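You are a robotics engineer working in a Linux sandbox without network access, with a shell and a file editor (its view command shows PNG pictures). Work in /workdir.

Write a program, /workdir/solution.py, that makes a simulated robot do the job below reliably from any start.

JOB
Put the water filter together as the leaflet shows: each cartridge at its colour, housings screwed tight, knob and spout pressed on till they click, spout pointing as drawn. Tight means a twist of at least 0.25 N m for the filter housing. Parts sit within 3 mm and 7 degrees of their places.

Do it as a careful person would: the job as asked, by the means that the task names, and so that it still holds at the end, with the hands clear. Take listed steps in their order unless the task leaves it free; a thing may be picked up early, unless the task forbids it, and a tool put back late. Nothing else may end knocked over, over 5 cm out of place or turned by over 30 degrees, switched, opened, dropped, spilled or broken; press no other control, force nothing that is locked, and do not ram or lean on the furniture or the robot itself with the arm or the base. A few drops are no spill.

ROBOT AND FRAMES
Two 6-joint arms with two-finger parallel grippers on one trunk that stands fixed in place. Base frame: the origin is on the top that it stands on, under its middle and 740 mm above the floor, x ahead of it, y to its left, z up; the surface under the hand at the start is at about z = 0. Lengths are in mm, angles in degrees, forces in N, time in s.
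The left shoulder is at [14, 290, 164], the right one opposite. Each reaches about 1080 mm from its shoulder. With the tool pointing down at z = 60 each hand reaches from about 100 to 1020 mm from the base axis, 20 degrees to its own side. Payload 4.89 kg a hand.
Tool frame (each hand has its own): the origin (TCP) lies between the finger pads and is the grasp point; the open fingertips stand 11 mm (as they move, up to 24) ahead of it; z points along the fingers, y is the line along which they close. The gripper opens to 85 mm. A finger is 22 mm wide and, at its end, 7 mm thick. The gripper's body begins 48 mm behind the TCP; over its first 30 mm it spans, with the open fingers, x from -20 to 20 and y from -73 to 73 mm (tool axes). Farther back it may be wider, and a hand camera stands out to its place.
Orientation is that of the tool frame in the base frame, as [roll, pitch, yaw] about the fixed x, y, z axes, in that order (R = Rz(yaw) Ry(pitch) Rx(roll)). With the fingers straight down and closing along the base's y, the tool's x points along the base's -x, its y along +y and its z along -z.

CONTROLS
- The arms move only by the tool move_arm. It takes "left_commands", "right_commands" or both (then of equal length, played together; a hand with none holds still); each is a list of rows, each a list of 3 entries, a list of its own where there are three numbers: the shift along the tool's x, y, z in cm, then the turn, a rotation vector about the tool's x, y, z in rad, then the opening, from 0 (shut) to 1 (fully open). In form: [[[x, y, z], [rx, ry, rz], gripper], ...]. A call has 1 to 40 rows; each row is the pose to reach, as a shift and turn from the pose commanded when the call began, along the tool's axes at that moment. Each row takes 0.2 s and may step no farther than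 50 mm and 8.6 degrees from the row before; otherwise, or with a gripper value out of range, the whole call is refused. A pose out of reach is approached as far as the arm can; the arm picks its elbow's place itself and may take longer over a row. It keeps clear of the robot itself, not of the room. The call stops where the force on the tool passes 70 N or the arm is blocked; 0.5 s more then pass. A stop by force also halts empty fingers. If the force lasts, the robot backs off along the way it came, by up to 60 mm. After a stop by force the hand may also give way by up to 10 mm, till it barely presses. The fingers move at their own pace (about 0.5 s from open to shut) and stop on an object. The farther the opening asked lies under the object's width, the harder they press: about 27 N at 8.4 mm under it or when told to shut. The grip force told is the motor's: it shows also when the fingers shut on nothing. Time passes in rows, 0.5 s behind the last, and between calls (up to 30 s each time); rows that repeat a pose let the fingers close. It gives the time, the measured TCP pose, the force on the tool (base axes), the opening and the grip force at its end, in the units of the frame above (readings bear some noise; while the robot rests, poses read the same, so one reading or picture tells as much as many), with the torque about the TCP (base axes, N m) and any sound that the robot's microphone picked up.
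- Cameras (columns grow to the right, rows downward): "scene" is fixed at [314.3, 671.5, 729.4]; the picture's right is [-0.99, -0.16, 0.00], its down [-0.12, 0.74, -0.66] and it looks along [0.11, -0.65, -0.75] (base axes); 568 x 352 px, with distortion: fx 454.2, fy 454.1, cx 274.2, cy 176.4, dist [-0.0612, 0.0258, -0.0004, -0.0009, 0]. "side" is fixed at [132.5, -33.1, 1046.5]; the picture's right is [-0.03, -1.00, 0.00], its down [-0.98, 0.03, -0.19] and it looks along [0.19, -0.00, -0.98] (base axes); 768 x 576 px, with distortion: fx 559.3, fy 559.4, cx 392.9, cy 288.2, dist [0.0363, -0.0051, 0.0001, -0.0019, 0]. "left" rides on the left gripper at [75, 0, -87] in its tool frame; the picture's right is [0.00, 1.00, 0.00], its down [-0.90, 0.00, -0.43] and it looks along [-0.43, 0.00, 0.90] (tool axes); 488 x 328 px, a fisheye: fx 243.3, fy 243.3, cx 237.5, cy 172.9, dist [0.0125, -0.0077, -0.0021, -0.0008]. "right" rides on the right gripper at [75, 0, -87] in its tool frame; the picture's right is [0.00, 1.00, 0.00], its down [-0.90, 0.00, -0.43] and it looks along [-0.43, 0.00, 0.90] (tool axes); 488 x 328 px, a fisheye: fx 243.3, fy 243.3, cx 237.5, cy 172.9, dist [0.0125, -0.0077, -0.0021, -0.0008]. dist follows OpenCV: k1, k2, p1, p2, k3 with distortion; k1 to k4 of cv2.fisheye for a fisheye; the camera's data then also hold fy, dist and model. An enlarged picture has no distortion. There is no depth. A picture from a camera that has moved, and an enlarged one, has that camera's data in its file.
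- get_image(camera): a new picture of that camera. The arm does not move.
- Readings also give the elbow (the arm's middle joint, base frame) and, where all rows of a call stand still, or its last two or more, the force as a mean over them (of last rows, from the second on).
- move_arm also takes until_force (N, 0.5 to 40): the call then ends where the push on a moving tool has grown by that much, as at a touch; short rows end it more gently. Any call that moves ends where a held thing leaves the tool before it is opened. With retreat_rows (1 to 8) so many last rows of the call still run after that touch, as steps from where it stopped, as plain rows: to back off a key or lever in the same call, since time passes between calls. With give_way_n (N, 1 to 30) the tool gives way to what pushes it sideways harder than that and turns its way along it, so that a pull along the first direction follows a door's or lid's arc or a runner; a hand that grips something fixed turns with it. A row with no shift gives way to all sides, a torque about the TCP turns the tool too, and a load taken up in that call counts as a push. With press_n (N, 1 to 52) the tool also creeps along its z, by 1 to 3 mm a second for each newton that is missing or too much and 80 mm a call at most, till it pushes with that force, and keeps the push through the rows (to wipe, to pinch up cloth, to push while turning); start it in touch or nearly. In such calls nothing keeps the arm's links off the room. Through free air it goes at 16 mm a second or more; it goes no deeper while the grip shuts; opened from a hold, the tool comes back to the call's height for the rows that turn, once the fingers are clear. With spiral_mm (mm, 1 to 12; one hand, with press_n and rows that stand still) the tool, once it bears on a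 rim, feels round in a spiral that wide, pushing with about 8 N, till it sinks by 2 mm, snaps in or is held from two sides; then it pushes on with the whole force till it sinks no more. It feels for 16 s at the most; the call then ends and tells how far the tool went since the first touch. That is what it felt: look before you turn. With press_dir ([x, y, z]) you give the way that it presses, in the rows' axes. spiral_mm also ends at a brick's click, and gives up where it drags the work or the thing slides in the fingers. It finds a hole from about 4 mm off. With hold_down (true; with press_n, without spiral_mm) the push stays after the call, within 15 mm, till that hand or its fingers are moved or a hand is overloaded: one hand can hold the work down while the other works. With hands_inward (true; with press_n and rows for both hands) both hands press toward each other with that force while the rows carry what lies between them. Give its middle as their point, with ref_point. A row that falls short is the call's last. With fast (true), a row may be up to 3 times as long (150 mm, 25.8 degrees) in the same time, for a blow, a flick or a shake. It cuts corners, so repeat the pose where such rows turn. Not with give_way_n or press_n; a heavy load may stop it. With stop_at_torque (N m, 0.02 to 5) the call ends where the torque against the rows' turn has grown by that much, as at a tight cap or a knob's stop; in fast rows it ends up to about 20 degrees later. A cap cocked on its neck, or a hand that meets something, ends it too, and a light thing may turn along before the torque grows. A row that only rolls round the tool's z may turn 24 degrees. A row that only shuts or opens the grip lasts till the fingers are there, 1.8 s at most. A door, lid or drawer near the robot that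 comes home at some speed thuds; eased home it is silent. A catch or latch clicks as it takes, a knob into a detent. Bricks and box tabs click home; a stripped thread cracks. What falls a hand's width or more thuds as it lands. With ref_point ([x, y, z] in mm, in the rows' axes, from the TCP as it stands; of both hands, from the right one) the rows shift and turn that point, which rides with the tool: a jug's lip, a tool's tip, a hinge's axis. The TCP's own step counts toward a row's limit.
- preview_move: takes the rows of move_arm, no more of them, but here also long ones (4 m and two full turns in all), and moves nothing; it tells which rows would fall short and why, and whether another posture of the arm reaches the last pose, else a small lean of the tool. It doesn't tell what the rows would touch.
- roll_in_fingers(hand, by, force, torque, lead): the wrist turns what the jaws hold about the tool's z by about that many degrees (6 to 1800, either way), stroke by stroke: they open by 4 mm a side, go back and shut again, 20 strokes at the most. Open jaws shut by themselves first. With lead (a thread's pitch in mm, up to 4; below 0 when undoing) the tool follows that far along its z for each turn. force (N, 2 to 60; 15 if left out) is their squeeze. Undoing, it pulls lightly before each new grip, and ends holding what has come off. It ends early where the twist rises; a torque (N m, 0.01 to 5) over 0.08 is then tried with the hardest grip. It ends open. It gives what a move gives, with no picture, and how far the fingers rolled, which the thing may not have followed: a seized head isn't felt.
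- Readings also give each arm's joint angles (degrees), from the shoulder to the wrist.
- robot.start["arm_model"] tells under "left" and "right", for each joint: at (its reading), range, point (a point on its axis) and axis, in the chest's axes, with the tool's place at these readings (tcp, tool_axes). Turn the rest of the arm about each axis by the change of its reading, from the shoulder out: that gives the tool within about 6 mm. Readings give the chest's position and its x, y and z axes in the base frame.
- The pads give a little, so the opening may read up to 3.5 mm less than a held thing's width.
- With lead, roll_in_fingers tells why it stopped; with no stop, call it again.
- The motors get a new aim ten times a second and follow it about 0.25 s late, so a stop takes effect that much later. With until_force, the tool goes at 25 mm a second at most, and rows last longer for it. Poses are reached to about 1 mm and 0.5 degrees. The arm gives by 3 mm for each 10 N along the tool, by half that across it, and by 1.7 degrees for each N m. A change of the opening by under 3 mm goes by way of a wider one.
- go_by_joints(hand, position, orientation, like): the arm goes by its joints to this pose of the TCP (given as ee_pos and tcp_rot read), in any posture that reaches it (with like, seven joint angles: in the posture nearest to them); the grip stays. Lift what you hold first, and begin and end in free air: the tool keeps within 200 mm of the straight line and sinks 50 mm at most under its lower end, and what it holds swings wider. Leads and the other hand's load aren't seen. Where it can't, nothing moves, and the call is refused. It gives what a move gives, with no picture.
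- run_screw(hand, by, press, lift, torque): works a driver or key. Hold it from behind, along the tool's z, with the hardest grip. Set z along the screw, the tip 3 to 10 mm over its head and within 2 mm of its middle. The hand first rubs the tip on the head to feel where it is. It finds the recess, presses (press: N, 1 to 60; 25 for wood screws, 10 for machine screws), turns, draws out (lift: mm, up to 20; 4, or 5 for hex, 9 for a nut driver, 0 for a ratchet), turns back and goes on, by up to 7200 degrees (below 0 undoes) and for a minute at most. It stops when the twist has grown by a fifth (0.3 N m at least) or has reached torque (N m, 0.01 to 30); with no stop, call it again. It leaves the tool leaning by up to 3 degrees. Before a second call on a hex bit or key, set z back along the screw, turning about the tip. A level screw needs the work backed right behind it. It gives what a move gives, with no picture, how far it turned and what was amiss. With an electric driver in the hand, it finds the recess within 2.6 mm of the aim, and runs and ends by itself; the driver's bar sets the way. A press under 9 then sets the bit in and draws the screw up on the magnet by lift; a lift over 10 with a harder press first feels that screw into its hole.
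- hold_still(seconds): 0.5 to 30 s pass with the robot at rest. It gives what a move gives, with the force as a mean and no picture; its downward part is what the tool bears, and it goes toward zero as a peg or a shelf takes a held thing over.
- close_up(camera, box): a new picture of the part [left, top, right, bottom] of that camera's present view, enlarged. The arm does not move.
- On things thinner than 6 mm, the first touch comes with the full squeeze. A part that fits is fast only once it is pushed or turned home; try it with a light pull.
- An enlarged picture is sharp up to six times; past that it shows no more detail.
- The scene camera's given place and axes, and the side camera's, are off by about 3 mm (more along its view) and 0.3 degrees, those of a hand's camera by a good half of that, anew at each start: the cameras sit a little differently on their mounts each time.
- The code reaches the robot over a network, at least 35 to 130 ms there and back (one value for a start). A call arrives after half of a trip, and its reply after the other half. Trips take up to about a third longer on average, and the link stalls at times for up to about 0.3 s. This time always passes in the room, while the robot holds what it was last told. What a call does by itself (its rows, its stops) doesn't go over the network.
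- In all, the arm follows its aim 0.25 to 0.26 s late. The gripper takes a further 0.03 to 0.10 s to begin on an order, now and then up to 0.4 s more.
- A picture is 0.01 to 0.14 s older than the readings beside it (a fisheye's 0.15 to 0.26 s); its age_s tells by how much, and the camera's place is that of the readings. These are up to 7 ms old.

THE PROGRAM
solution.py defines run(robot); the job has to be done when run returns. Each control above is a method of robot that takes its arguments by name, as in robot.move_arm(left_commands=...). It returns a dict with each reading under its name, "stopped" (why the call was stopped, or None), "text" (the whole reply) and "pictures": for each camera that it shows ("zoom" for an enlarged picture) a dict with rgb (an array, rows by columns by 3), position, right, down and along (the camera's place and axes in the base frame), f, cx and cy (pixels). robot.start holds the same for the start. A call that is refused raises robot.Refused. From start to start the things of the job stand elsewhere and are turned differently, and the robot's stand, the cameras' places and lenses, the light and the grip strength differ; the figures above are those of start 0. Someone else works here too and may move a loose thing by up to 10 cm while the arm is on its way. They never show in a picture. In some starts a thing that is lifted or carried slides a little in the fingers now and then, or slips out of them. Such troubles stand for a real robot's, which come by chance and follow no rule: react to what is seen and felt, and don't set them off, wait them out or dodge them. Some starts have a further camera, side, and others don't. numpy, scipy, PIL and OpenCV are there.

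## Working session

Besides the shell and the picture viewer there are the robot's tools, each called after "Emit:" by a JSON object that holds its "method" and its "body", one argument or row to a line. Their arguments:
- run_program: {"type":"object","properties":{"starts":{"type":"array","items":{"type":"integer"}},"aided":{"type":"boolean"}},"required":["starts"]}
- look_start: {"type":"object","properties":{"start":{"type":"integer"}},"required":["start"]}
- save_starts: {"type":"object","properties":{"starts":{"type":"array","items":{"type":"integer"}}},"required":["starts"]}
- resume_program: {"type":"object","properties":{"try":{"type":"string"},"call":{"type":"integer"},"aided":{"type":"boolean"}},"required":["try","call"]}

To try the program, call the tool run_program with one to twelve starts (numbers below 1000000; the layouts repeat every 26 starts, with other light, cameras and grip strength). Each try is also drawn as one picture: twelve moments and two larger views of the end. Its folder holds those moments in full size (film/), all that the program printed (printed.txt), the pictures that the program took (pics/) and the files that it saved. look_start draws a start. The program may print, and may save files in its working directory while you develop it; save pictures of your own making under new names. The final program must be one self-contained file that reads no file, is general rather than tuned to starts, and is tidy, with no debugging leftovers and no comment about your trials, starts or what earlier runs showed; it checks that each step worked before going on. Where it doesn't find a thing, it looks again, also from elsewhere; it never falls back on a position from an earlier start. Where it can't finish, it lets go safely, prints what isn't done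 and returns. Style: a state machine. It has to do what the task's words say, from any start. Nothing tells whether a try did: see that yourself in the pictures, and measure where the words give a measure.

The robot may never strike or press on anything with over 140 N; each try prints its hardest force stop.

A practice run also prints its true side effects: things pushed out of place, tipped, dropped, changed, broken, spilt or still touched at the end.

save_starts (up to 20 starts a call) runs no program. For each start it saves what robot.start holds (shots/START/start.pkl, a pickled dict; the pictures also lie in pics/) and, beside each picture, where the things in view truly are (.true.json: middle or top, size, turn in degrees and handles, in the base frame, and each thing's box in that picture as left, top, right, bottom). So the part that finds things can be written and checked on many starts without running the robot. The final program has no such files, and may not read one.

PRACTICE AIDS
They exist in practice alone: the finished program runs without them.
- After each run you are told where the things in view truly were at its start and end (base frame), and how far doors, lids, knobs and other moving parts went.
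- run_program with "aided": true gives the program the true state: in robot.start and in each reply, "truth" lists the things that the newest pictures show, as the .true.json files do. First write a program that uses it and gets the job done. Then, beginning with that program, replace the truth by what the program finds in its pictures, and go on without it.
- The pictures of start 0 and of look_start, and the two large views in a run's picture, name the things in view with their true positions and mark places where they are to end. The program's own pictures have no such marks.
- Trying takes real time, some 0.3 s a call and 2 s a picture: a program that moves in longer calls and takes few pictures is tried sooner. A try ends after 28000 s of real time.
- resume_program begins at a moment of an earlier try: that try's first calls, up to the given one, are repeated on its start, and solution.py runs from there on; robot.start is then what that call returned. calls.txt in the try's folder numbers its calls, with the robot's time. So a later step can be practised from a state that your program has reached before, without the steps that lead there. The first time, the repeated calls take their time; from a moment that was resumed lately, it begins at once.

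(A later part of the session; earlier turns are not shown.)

```bash
cd /workdir && cat src/f_arm.py src/g_plan.py
```

```text
# ---------------------------------------------------------------------------------------------
# Moving the arms
# ---------------------------------------------------------------------------------------------

ROW_TIME, ROW_SHIFT, ROW_TURN, MOST_ROWS = 0.2, 44, 8, 40
PARKS = [vec(pan, -20, 60, 40, 90, 0) for pan in (45, 0, -45)]
TRAVEL_ROOM = vec(18, 28, 12, 20)   # to the things, the arm itself, the mast and the other arm
WORK_ROOM = vec(2, 18, 0, 10)
HOVER = 60                          # the tool looks from this far above its work
FINGER_PLAY = 18                    # by this much the fingers open wider than a part
COMPLIANCE = vec(0.15, 0.15, 0.3)   # mm for each N


class Setback(Exception):
    """A step did not go as it should."""


class Rig:
    """The robot, its latest readings, what it has heard, and the scene around it."""

    def __init__(self, robot):
        self.robot, self.reply = robot, robot.start
        self.sounds = []
        self.scene = Scene()
        self.arms = [Arm(self, side) for side in ("left", "right")]

    def call(self, control, **arguments):
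        reply = getattr(self.robot, control)(**arguments)
        if "left_ee_pos" in reply:
            self.reply = reply
        for heard in re.findall(r"^heard: (.*)", reply["text"], re.MULTILINE):
            self.sounds += re.findall(r"snap|click|pop", heard)
        return reply


class Arm:
    def __init__(self, rig, side):
        self.rig, self.side = rig, side
        self.kinematics = Kinematics(side, rig.reply["arm_model"][side]["point"][0])
        self.aim, self.opening = self.pose, FULL_GAP    # as commanded
        self.load = None    # the held thing, with its pose in the tool frame
        self.mount, self.cast, self.is_calibrated = CAMERA, None, False
        picture = rig.reply["pictures"].get(side) or rig.call("get_image", camera=side)["pictures"][side]
        self.camera_offset = tool_of(picture).p - self.pose.p

    def reading(self, name):
        return np.array(self.rig.reply[f"{self.side}_{name}"], float)

    @property
    def other(self):
        return next(arm for arm in self.rig.arms if arm is not self)

    @property
    def pose(self):
        return Pose(self.reading("ee_pos"), Rotation.from_euler("xyz", self.reading("tcp_rot"), True).as_matrix())

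    @property
    def joints(self):
        return self.kinematics.joints(self.pose)

    @property
    def gap(self):
        return float(self.reading("finger_gap"))

    @property
    def held(self):
        """The load where it is in the room, as a list of one thing or none."""
        return [Thing(self.load.kind, self.pose @ self.load.pose)] if self.load else []

    def look(self, box=None):
        """A picture from the hand camera, or an enlarged part of it."""
        if box:
            picture = self.rig.call("close_up", camera=self.side, box=box)["pictures"]["zoom"]
        else:
            picture = self.rig.call("get_image", camera=self.side)["pictures"][self.side]
        arms = (joined(arm.spheres(arm.joints), without="link ends") for arm in self.rig.arms)
        links = [np.c_[centres[0], radii] for centres, radii in arms]
        tool = tool_of(picture).shifted(-self.camera_offset)
        view = View(picture, tool, self.mount, np.concatenate([MAST_SPHERES, *links]), self.cast)
        self.cast = view.cast
        return view

    def zoom(self, view, points):
        """An enlarged picture of the part of a view that shows these points."""
        pixels = view.project(points)
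        middle, half = (pixels.min(axis=0) + pixels.max(axis=0)) / 2, np.ptp(pixels, axis=0).max() / 2 + 25
        middle = np.clip(middle, 40, view.size - 40)
        return self.look(np.clip([middle - half, middle + half], 0, view.size).round().astype(int).ravel().tolist())

    def closer(self, view, part, solids=slice(None)):
        """A picture that is good enough to measure a part in: chrome needs an enlarged one."""
        if part.kind.colour != "chrome":
            return view
        return self.zoom(view, part.pose(np.concatenate([solid.hull for solid in part.kind.solids[solids]])))

    def find_load(self, view):
        """See how the held part sits in the fingers; tell whether it shows."""
        view = self.closer(view, self.held[0], slice(3))
        hand = hand_spheres(self.gap)
        blind, view.blind = view.blind, view.robot_mask(np.c_[view.tool(hand[:, :3]), hand[:, 3]])
        found = fit_held(view, self.load)
        if found.support < (0.45 if self.load.kind is SPOUT else 0.3):
            return False
        self.load.pose = found.pose
        return True

    def spheres(self, qs, gap=None, load=None):
        hand = hand_spheres(self.gap if gap is None else gap)
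        if load:
            hand = np.r_[hand, np.c_[load.skin, np.zeros(len(load.skin))]]
        return self.kinematics.spheres(qs, hand)

    def room(self, qs, gap=None, load=None, ignore=(), other=None):
        """For rows of joint angles: the distances that TRAVEL_ROOM lists."""
        links = self.spheres(qs, gap, load)
        centres, radii = joined(links, without="shoulder")
        distances = [thing.distance(centres) for thing in self.rig.scene.things if thing not in ignore]
        to_things = (np.min([centres[..., 2] + WORK_ROOM[0], *distances], axis=0) - radii).min(axis=1)
        to_itself = np.min([sphere_gap(links[a], links[b]) for a in ("hand", "wrist")
                            for b in ("shoulder", "upper arm")], axis=0)
        centres, radii = joined(links, without="link ends")
        to_mast = np.min([(solid.distance(centres) - radii).min(axis=1) for solid in MAST], axis=0)
        others = joined(self.other.spheres(self.other.joints if other is None else other), without="link ends")
        return np.stack([to_things, to_itself, to_mast, sphere_gap((centres, radii), others)], axis=1)

    def rows(self, poses, opening):
        rows, twist = [], np.zeros(3)
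        for step in (self.aim.inverse() @ pose for pose in poses):
            short = turn_vector(step.R)
            twist = min((short + laps * 2 * np.pi * unit(short) for laps in (0, -1, 1)), key=lambda v: norm(v - twist))
            rows.append([(step.p / 10).tolist(), twist.tolist(), opening / FULL_GAP])
        return {f"{self.side}_commands": rows}

    def track(self, expected=None):
        """Keep up with the commanded pose, from which rows count and which the readings show only roughly."""
        felt = self.pose.shifted(-self.reading("ft_force") * COMPLIANCE)
        if expected is None or norm(felt.p - expected.p) > 8:
            self.aim = felt
        else:
            self.aim = between(expected, felt, 0.3 / max(norm(felt.p - expected.p) / 1.5, 1))

    def play(self, poses, **options):
        """Run one call of rows through the poses."""
        reply = self.rig.call("move_arm", **self.rows(poses, self.opening), **options)
        fell_short, is_lost = "out of reach" in reply["text"], "left the tool" in reply["text"]
        self.track(None if fell_short or reply["stopped"] or "press_n" in options else poses[-1])
        if self.load and (is_lost or self.gap < self.load.kind.width - 5):
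            name, self.load = self.load.kind.name, None
            self.rig.scene.upset = True
            raise Setback(f"the {name} slipped out of the fingers")
        if fell_short and norm(self.pose.p - poses[-1].p) > 6 or reply["stopped"] and not options and not is_lost:
            raise Setback(f"the {self.side} arm did not get to its goal: {reply['stopped'] or 'out of reach'}")
        return reply

    def glide(self, goal, speed=150, rest=0, **options):
        """Move in a straight line, then stand still for some rows."""
        count = max(norm(goal.p - self.aim.p) / (speed * ROW_TIME), turn_angle(self.aim.R.T @ goal.R) / ROW_TURN, 1)
        shares = np.linspace(0, 1, min(int(np.ceil(count)), MOST_ROWS - rest) + 1)[1:]
        return self.play([between(self.aim, goal, share) for share in shares] + rest * [goal], **options)

    def set_fingers(self, opening):
        self.opening = float(np.clip(opening, 0, FULL_GAP))
        return self.play([self.aim])

    def feel_to(self, goal, speed, force):
        """Move slowly in a straight line; tell whether the tool met something on the way."""
        return bool(self.glide(goal, speed, until_force=force)["stopped"])

    def press(self, force, **options):
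        """Push straight down."""
        self.play(8 * [self.aim], press_n=force, press_dir=(-self.aim.R[2]).tolist(), **options)

    def relax(self):
        """Give way until the tool no longer pushes on anything."""
        if norm(self.reading("ft_force")) > 4:
            self.glide(self.pose)

    def line(self, a, b):
        """Rows of joint angles that lead from a to b in steps that the arm accepts."""
        qs = np.linspace(a, b, 31)
        tcp, axes = self.kinematics.chain(qs)[3:]
        twists = Rotation.from_matrix(axes[:-1].transpose(0, 2, 1) @ axes[1:]).magnitude()
        effort = np.max([norm(np.diff(tcp, axis=0)) / ROW_SHIFT, np.degrees(twists) / ROW_TURN,
                         np.abs(np.diff(qs, axis=0)).max(axis=1) / (1.5 * ROW_TURN)], axis=0)
        spent = np.r_[0, np.cumsum(effort + 1e-6)]
        shares = np.interp(np.linspace(0, spent[-1], int(np.ceil(spent[-1])) + 1), spent, np.linspace(0, 1, 31))
        return a + shares[1:, None] * (b - a)

    def is_clear(self, qs, gap):
        """Whether a path keeps its distance; near and above its ends it may be as close as these are."""
        qs = np.r_[qs[:1], np.stack([(qs[:-1] + qs[1:]) / 2, qs[1:]], axis=1).reshape(-1, 6)]
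        room = self.room(qs, gap, self.load)
        way = np.r_[0, np.cumsum(norm(np.diff(self.kinematics.chain(qs)[3][:, :2], axis=0)))][:, None]
        near_ends = np.minimum(room[0] - 5 + 0.1 * way, room[-1] - 1.5 + 0.1 * (way[-1] - way))
        return np.all(room >= np.minimum(TRAVEL_ROOM, near_ends))

    def routes(self, target):
        """Clear paths to these joint angles, the shortest first."""
        kinematics, start = self.kinematics, self.joints
        gap = max(self.gap, self.opening)

        def away(q, back):
            """Ways to leave a pose: straight up, or else back along the fingers and then up."""
            pose = kinematics.poses(q)[0] @ Pose((0, 0, -back))
            raised = (kinematics.reach(pose.raised(height)) for height in range(0 if back else 40, 241, 40))
            stops = list(takewhile(lambda stop: stop is not None, raised))
            return [stops[:count] for count in (0, 1, 3, 6) if count <= len(stops)]

        def through(stops):
            stops = [start, *stops, target]
            return np.concatenate([[start]] + [self.line(a, b) for a, b in zip(stops, stops[1:])])

        detours = [[np.r_[pan, lift, elbow, lift + elbow, 90, (start[5] + target[5]) / 2]]
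                   for pan in (start[0], (start[0] + target[0]) / 2, target[0], 10)
                   for lift, elbow in ((-20, 100), (10, 65), (-20, 60))]
        for back, middles in product((0, 60), ([[]], detours)):
            paths = [through(rise + middle + drop[::-1])
                     for rise, middle, drop in product(away(start, back), middles, away(target, 0))]
            yield from (path for path in sorted(paths, key=len) if self.is_clear(path, gap))

    def refusal(self, poses):
        """The first of these poses that the robot itself finds out of its reach, if any."""
        picked = [poses[i] for i in np.unique(np.linspace(0, len(poses) - 1, MOST_ROWS).round().astype(int))]
        widest = max(self.opening, self.load.kind.width + FINGER_PLAY if self.load else 0)
        try:
            reply = self.rig.call("preview_move", **self.rows(picked, widest))
        except self.rig.robot.Refused:
            return picked[len(picked) // 2]
        short = re.search(r"fall short: row (\d+)", reply["text"])
        return short and picked[int(short[1]) - 1]

    def travel(self, goal, then=()):
        """Go round all that is in the way to a pose, if the poses in `then` can be reached from it."""
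        target, barred = self.kinematics.reach(goal), []
        for path in self.routes(target) if target is not None else ():
            poses = self.kinematics.poses(path[1:])
            if any(is_close(pose, bar) for pose, bar in product(poses, barred)):
                continue
            barred.append(self.refusal([*poses, *then]))
            if not barred[-1]:
                self.follow(poses)
                return True
            if len(barred) > 10 or any(is_close(pose, barred[-1]) for pose in (goal, *then)):
                break
        return False

    def withdraw(self, backward=False):
        """Draw the hand up from its work or, if asked or where the arm is too cramped for that, back."""
        up, back = self.aim.raised(HOVER), self.aim @ Pose((0, 0, -HOVER))
        for goal in (back, up) if backward else (up, back):
            if not self.refusal([goal]):
                self.glide(goal, speed=70, rest=1)
                break

    def follow(self, poses):
        while poses:
            count = len(list(takewhile(lambda pose: turn_angle(self.aim.R.T @ pose.R) < 165, poses[:MOST_ROWS - 2])))
            leg, poses = poses[:count], poses[count:]
            self.play([between(self.aim, leg[0], 0.5)] + leg + leg[-1:])

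    def is_parked(self):
        return any(np.abs(self.joints - park).max() < 5 for park in PARKS)

    def park(self):
        if not self.is_parked() and not any(self.travel(pose) for pose in self.kinematics.poses(PARKS)):
            raise Setback(f"the {self.side} arm finds no way to its resting place")


# ---------------------------------------------------------------------------------------------
# Choosing a grasp
# ---------------------------------------------------------------------------------------------

SQUEEZE = 9         # the fingers are told to shut this much under a part's width
SHOVE = 60          # a part that no grasp reaches is pushed this far


class Goal(Enum):
    """Where a part is taken: to its seat, or to a free spot of the table from which it can be taken better."""
    SEAT = auto()
    UPRIGHT = auto()
    ON_SIDE = auto()


@dataclass
class Grasp:
    arm: Arm
    part: Thing
    hold: Pose      # the tool in the part's frame
    goal: Goal
    cost: float
    setbacks: int = 0

    @property
    def tool(self):
        return self.part.pose @ self.hold


def slant(tool):
    return 180 - tool.tilt


def holds(part, lean, goal):
    """The ways to hold a part with the tool this far off its axis, each from the deepest to the shallowest.

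    A part is held by its top, unless it is to lie on its side: then by its foot, or anywhere if it lies already.
    """
    kind = part.kind
    pinches, depth, yaws, leans = [kind.pinch], kind.depth, range(0, 360, 15), {lean, -lean}
    ends = [Pose()]
    if kind is SPOUT and part.is_lying:
        pinches, depth, leans = TUBE_PINCHES, TUBE_DEPTH, [lean]     # with the plug on the camera's side
    elif kind is SPOUT:
        yaws = (0, 180)
    elif goal is Goal.ON_SIDE and part.is_lying:
        ends, pinches = [Pose(), kind.reversal], [kind.pinch, kind.height / 2 * UP]
    elif goal is Goal.ON_SIDE:
        ends = [kind.reversal]
    for end, pinch, yaw, lean in product(ends, pinches, yaws, leans):
        tool = end @ tool_pose(pinch, yaw, lean)
        yield [tool @ Pose((0, 0, share * depth - fingertip(kind.width))) for share in (1, 0.75, 0.5, 0.33)]


def effort(arm, tool, width, part=None, slack=0, play=FINGER_PLAY):
    """How awkward it is to hold a part of this width at a tool pose and above it; infinite where it can't be done."""
    qs = [arm.kinematics.reach(tool.raised(height)) for height in (0, HOVER / 3, HOVER)]
    if any(q is None for q in qs):
        return np.inf
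    spare = np.concatenate([arm.room(qs, gap, ignore=[part], other=PARKS[0]) - WORK_ROOM
                            for gap in {width, width + play}])
    if spare.min() < -slack:
        return np.inf
    cramped = np.maximum(14 - spare.min(axis=1), 0).mean()
    elbow, swing, roll = qs[0][[2, 4, 5]]
    folded = np.maximum([elbow - 145, abs(swing - 90) - 40, 0.1 * (abs(roll) - 120)], 0).sum()
    return slant(tool) + 2 * cramped + folded


def placings(arm, part, hold, goal, seat, slack=0):
    """The part's poses at its goal that this hold allows, each with its cost, the best first."""
    kind, found = part.kind, []
    if goal is Goal.SEAT:
        hand = hand_spheres(kind.width)
        lift = 3.5 - min((hold(hand[:, :3])[:, 2] - hand[:, 3]).min(), 0)
        for yaw in range(0, 360, 15) if kind is not SPOUT else range(-105, 106, 15) if part.is_lying else [0]:
            pose = seat @ upright((0, 0, 0), yaw)
            tool = (pose @ hold).raised(lift)
            view_across = tool.R[:, 0] @ seat.R[:, 1]
            cost = effort(arm, tool, kind.width, part, slack)
            found.append((cost + 8 * (1 - abs(view_across)) + 4 * view_across, pose))
    else:
        posture = kind.resting(turn(Y, 90 * (goal is Goal.ON_SIDE)) @ turn(UP, -heading(hold.axis)))
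        radius = (kind.height if goal is Goal.ON_SIDE else kind.width) / 2 + 25
        for rank, spot in enumerate(arm.rig.scene.free_spots(part, radius)[:30]):
            poses = [upright(spot, yaw) @ posture for yaw in range(0, 360, 30)]
            found += [(effort(arm, pose @ hold, kind.width, part, slack) + rank, pose) for pose in poses]
            if sum(cost < np.inf for cost, _ in found) >= 12:
                break
    return sorted((item for item in found if item[0] < np.inf), key=lambda item: item[0])


def grasps(rig, parts, lean, goal, seat, failed):
    """The best grasps on these parts from which they can be taken to the goal. Those that have failed come last,
    and are left out after the second time.
    """
    found = []
    for arm, part in product(rig.arms, parts):
        kind, placing_costs = part.kind, {}
        for depths in holds(part, lean, goal):
            tool = part.pose @ depths[0]
            if slant(tool) > 62 or abs(tool.R[2, 1]) > 0.55 or arm.kinematics.reach(tool) is None:
                continue
            costs = (effort(arm, part.pose @ hold, kind.width, part) + 10 * i for i, hold in enumerate(depths))
            cost, hold = next(((cost, hold) for cost, hold in zip(costs, depths) if cost < np.inf), (np.inf, None))
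            if hold is None:
                continue
            alike = tuple(np.r_[hold.R[0 if kind is SPOUT else 2:].ravel(), hold.p[2] / 100].round(2))
            if alike not in placing_costs:
                options = placings(arm, part, hold, goal, seat)
                placing_costs[alike] = options[0][0] if options else np.inf
            turning = np.abs(arm.kinematics.joints(tool) - arm.joints).max()
            cost += placing_costs[alike] + 0.03 * turning + 6 * (not arm.other.is_parked())
            cost += 0.01 * norm(tool.p - seat.p) + 0.03 * norm(tool.p - arm.kinematics.base)
            cost += 30 * abs(tool.R[2, 1]) + (0, 30, np.inf)[min(sum(is_close(tool, other) for other in failed), 2)]
            eye = (tool.raised(HOVER) @ CAMERA).p
            cost += 25 * any(solid.hides(eye, part.middle[None], 15)[0] for solid in MAST)
            if kind is SPOUT:
                cost += 25 * (hold.R[0, 0] > 0.5)   # the gooseneck would hide the plug from the camera
                hand = hand_spheres(kind.width + FINGER_PLAY)
                cost += 0 if np.all(part.distance((part.pose @ hold)(hand[:, :3])) > hand[:, 3]) else np.inf
            if cost < np.inf:
                found.append(Grasp(arm, part, hold, goal, cost))
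    return sorted(found, key=lambda grasp: grasp.cost)[:8]


def tactics(part):
    """The goals and leans with which to try to take a part, in the order of choice."""
    if part.kind is SPOUT:
        return [(Goal.SEAT, lean) for lean in ((60, 75, 45, 90) if part.is_lying else (0, 15, 30, 45))]
    if part.is_standing:
        by_table = [(Goal.UPRIGHT, lean) for lean in (0, 30, 45, 60)]
        return [(Goal.SEAT, 0), (Goal.SEAT, 15), *by_table, (Goal.SEAT, 30)]
    by_top = [(Goal.UPRIGHT, lean) for lean in (60, 70, 45, 90, 30) if part.is_lying]
    return by_top + [(Goal.ON_SIDE, lean) for lean in ((90, 70, 45) if part.is_lying else (45, 60, 35))]


def shoves(rig, part):
    """Arms, with the poses between which their shut fingers can push a part to more room, the best first."""
    obstacles = rig.scene.others(part) + MAST + ARM_FEET

    def room(shift):
        return np.minimum(rig.scene.room(part.skin + shift, part), 40).mean()

    def is_open(shift):
        return all(thing.distance(part.skin + shift).min() > min(thing.distance(part.skin).min(), 0) - 4
                   for thing in obstacles)

    def gain(way):
        """The room that is won for each push, where it may take several."""
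        pushes = takewhile(lambda count: is_open(count * way), (0.2, 0.5, 1, 2, 3, 4))
        return max([(room(count * way) - room(0)) / count for count in pushes if count >= 1], default=0)

    ways = circle(SHOVE, 0, 24) @ turn(UP, heading(part.pose.axis)).T
    for way in sorted((way for way in ways if gain(way) > 0), key=gain, reverse=True):
        for lean, height in product((0, 25, -25, 50, -50), (0.5, 0.15, 0.85)):
            behind = part.pose(height * part.kind.height * UP) - np.linspace(0, 2, 71)[:, None] * way
            tips = behind[np.argmax(part.distance(behind) > 16)] - part.kind.width / 4 * UP
            for arm, yaw in product(sorted(rig.arms, key=lambda arm: norm(arm.kinematics.base - tips)), range(0, 360, 30)):
                start = tool_pose(tips, yaw, lean) @ Pose((0, 0, -fingertip(0)))
                end = start.shifted(way * (1 + 10 / SHOVE))
                if effort(arm, start, 0, play=0) + effort(arm, end, 0, part, play=0) < np.inf:
                    yield arm, start, end


def outlooks(rig, part, faces, angle, nearest, tried):
    """Arms and tool poses from which a face of a part is seen at about this angle to its axis, the best first.

    Each face is given as a pose whose z points into it. The poses that have been tried come later.
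    """
    found = []
    for face, yaw, lean, distance in product(faces, range(0, 360, 30), (-20, 0, 20), nearest + vec(0, 70, 160)):
        camera = tool_pose((0, 0, 0), yaw, lean) @ CAMERA
        eye, off = face.p - distance * camera.axis, abs(turn_angle(turn_onto(face.axis, camera.axis)) - angle)
        if off < 57 and not any(thing.hides(eye, face.p[None] + 10 * UP, 5)[0] for thing in rig.scene.others(part)):
            tool = tool_pose(eye - camera.p, yaw, lean)
            cost = distance + 3 * off + 50 * sum(turn_angle(tool.R.T @ pose.R) < 10 and norm(tool.p - pose.p) < 50
                                                 for pose in tried)
            found += [(cost + 0.1 * (norm(tool.p - arm.pose.p) + norm(tool.p - arm.kinematics.base)), arm, tool)
                      for arm in rig.arms]
    return ((arm, tool) for _, arm, tool in sorted(found, key=lambda item: item[0])
            if effort(arm, tool, FULL_GAP, slack=-10, play=0) < np.inf)
```

```bash
cd /workdir && cat src/e_scene.py
```

```text
class Scene:
    """What is known to stand on the table. The parts that are home count as pieces of the base."""

    def __init__(self):
        self.base = self.leaflet = self.board = self.holder = None
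        self.bounds = Thing(UNSEEN, Pose())
        self.loose = []
        self.mirages = []   # what was taken for a part, but was not there at a closer look
        self.upset = False  # whether a part may have fallen over

    @property
    def things(self):
        fixed = (self.bounds, self.base, self.leaflet, self.board, self.holder)
        return [thing for thing in fixed if thing] + self.loose

    @property
    def spout_foot(self):
        return self.holder.pose.raised(SPOUT_IN_HOLDER).p

    def others(self, thing):
        return [other for other in self.things if other is not thing]

    def parts(self, kind):
        return [part for part in self.loose if part.kind is kind]

    def forget(self, kind):
        self.loose = [part for part in self.loose if part.kind is not kind]

    def mount(self, part, spot):
        """Make a part that is home a piece of the base."""
        self.loose.remove(part)
        seat = Pose((*spot, part.kind.seat))
        pieces = [Solid(seat @ solid.pose, solid.half) for solid in part.kind.solids]
        self.base.kind = Kind(BASE.name, self.base.kind.solids + pieces)

    def find_stand(self, views, kind, known, in_front=()):
        """The base, the board or the holder: checked where it was, or else searched for."""
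        others = self.loose + list(in_front)
        length, width, height = 2 * kind.solids[0].half

        def refined(view, pose, reach):
            return fit([view], Thing(kind, pose), vec(1, 1, 0, 0, 0, 100 / length) * reach / 2, reach, others)

        def best(fits):
            return max(fits, key=lambda found: found.support, default=Fit(None))

        found = best(refined(view, known.pose, 6) for view in views if known)
        if found.support < 0.55:
            avoided = [thing for thing in (self.base, self.board, self.holder, self.bounds)
                       if thing and thing is not known and thing.kind is not UNSEEN]
            fits = []
            for view in views:
                score, pose = find_plate(view, kind.colour, length, width, min(height, 27), range(-90, 90, 3),
                                         others=avoided)
                poses = [pose, pose @ upright((0, 0, 0), 180)]
                if known:
                    poses = [max(poses, key=lambda pose: pose.R[:, 0] @ known.pose.R[:, 0])]
                fits += [refined(view, pose, 8) for pose in poses if score > 0.3]
            if best(fits).support > found.support + 0.1:
                found = best(fits)
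        return Thing(kind, found.pose) if found.support > 0.35 else None

    def find_base(self, views, in_front=()):
        base = self.find_stand(views, self.base.kind if self.base else BASE, self.base, in_front)
        if base and not self.base:
            self.bounds = Thing(SURROUNDINGS, base.pose)
        self.base = base or self.base
        return base is not None

    def find_leaflet(self, views):
        yaws = heading(self.base.pose.R[:, 0]) + np.arange(-30, 31, 3)
        score, pose = max((find_plate(view, "white", 420, 0, 0, yaws, (1, 0, 0, 0), [self.base, self.bounds])
                           for view in views), key=lambda found: found[0])
        if score > 0.35:
            self.leaflet = Thing(LEAFLET, pose)

    def find_supports(self, views):
        self.board = self.find_stand(views, BOARD, self.board) or self.board
        self.holder = self.find_stand(views, HOLDER, self.holder) or self.holder

    def score(self, views, part, others):
        """How well a part matches the pictures in which it should be plain to see; None if there are none."""
        scores = []
        for view in views:
            free, pixels = uncovered(view, part.kind, others), view.project(part.skin)
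            if np.mean(view.shows(pixels) * sample(free, pixels[None])[0]) > 0.6:
                scores.append(match(view, part, free, 7)[0])
        return np.mean(scores) - 0.1 * part.is_lying if scores else None

    def distrust(self, part):
        """By how much a match counts less where there have been mirages."""
        return 0.2 * sum(mirage.kind is part.kind and norm(mirage.middle - part.middle) < 20 for mirage in self.mirages)

    def search(self, views, kind, count, instead=None):
        """The likeliest parts of a kind that are not known yet, at most so many."""
        others = self.others(instead)
        guesses = [(view, part) for view in views
                   for part in find_parts(view, kind, others, kind.tilts if self.upset else (0,))]
        scored = [((self.score(views, part, others) or kind.least_score) - self.distrust(part), view, part)
                  for view, part in guesses]
        found = []
        for score, view, part in sorted(scored, key=lambda item: -item[0]):
            if len(found) < count and score >= kind.least_score and is_possible(view, part, found):
                found.append(Thing(kind, part.pose, is_doubtful=self.upset))
        return found

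    def follow(self, views):
        """Keep up with the loose parts that have been moved."""
        for part in self.loose:
            others = self.others(part)
            score = None if part.kind is SPOUT else self.score(views, part, others)
            if score is not None and score < part.kind.least_score:
                for found in self.search(views, part.kind, 1, instead=part):
                    is_near = self.upset or norm(found.pose.p - part.pose.p) < 130
                    if is_near and (self.score(views, found, others) or 0) > 1.4 * score:
                        part.pose, part.is_doubtful = found.pose, found.is_doubtful

    def complete(self, views, kinds):
        """Look for the parts that are wanted and not known; the black ones last, as they are easily mistaken."""
        for kind in sorted(dict.fromkeys(kinds), key=lambda kind: kind.colour == "black"):
            lacking = kinds.count(kind) - len(self.parts(kind))
            if lacking > 0:
                self.loose += self.search(views, kind, lacking)
        return all(len(self.parts(kind)) >= kinds.count(kind) for kind in kinds)

    def likely_poses(self, part, view, tilts):
        """The ways of resting about its place that match a picture best, for a part that may have fallen."""
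        kind, others = part.kind, self.others(part)
        free, place = uncovered(view, kind, others), (*part.middle[:2], resting_height(part.middle, others))
        found = [match(view, Thing(kind, posture.shifted(place)), free, 55) for posture in postures(kind, tilts)]
        return [thing.pose for _, thing in sorted(found, key=lambda item: -item[0])[:25]]

    def identify(self, part, view, zooms):
        """Find out how a part rests, be it askew on something else; tell whether it is there at all.

        The last of the enlarged pictures is taken from the view.
        """
        kind, others = part.kind, self.others(part)
        if kind is SPOUT:
            return self.confirm(part, view, fit_fallen_spout(zooms, part.middle, 50, others))
        guesses = self.likely_poses(part, view, kind.tilts)
        if 90 in kind.tilts:
            guesses += find_lying(view, kind, part.middle, 55)[:8]
        found = best_fit(zooms, kind, guesses + [part.pose], (4, 4, 0, 0, 0, 5), 5, others)
        if kind.leans and len(zooms) > 1:
            guesses = [found.pose] + self.likely_poses(part, view, kind.leans)
            askew = best_fit(zooms, kind, guesses, (4, 4, 5, 5, 5, 5), 5, others)
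            found = askew if askew.evidence > 1.3 * max(found.evidence, 10) else found
        return self.confirm(part, view, found)

    def measure(self, part, view, closer):
        """Find a part's place exactly, from a close view and its enlargement; tell whether it is there at all."""
        kind, others = part.kind, self.others(part)
        if kind is SPOUT and part.is_standing:
            is_in_holder = self.holder and self.holder.distance(part.pose.p[None])[0] < 0
            found = fit_standing_spout(closer, [self.spout_foot if is_in_holder else part.pose.p], others)
        elif kind is SPOUT:
            found = fit_spout([closer], [part.pose], others)
        else:
            found = best_fit([closer], kind, [part.pose], (4, 4, 0, 0, 0, 5 * part.is_lying), 8, others)
        return self.confirm(part, view, found)

    def confirm(self, part, view, found):
        """Take over a fit. If it is too poor, forget the part, and don't be taken in by it again."""
        seen = Thing(part.kind, found.pose)
        if part.kind is SPOUT:
            is_there = found.support > SPOUT_SUPPORT
        else:
            score, leniency = self.score([view], seen, self.others(part)) or 1, 0.6 if seen.is_lying else 1
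            is_there = found.support > 0.25 * leniency and score >= part.kind.least_score * leniency
        if is_there:
            part.pose = found.pose
            return True
        self.loose.remove(part)
        self.mirages.append(part)
        return False

    def room(self, points, part):
        """How far points are from all but this part. The robot counts as bigger than it is, as it is hard to work near."""
        robot = [MAST[0].distance(points) - 60] + [foot.distance(points) - 110 for foot in ARM_FEET]
        return np.min([thing.distance(points) for thing in self.others(part)] + robot, axis=0)

    def free_spots(self, part, radius):
        """Places on the table with this much room around them, the best first."""
        spots = self.base.pose(corners(np.arange(-360, 361, 40), np.arange(-300, 61, 40), [10]))
        room = self.room(spots, part) - radius
        order = np.argsort(norm(spots - part.middle) - 5 * np.minimum(room, 60))
        return [spots[i] * (1, 1, 0) for i in order if room[i] > 0 and spots[i, 0] > 100]

    def read_labels(self, view):
        """The cartridges in the order of the colours on the base's front."""
        patch = corners(np.linspace(-30, 30, 21), [0], (-6, -4, 4, 6))
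        pixels = [view.project((self.base.pose @ label.pose)(patch))[None] for label in LABELS]
        return max(permutations(CARTRIDGES), key=lambda kinds: sum(
            sample(view.shade(kind.colour), at).mean() for kind, at in zip(kinds, pixels)))
```

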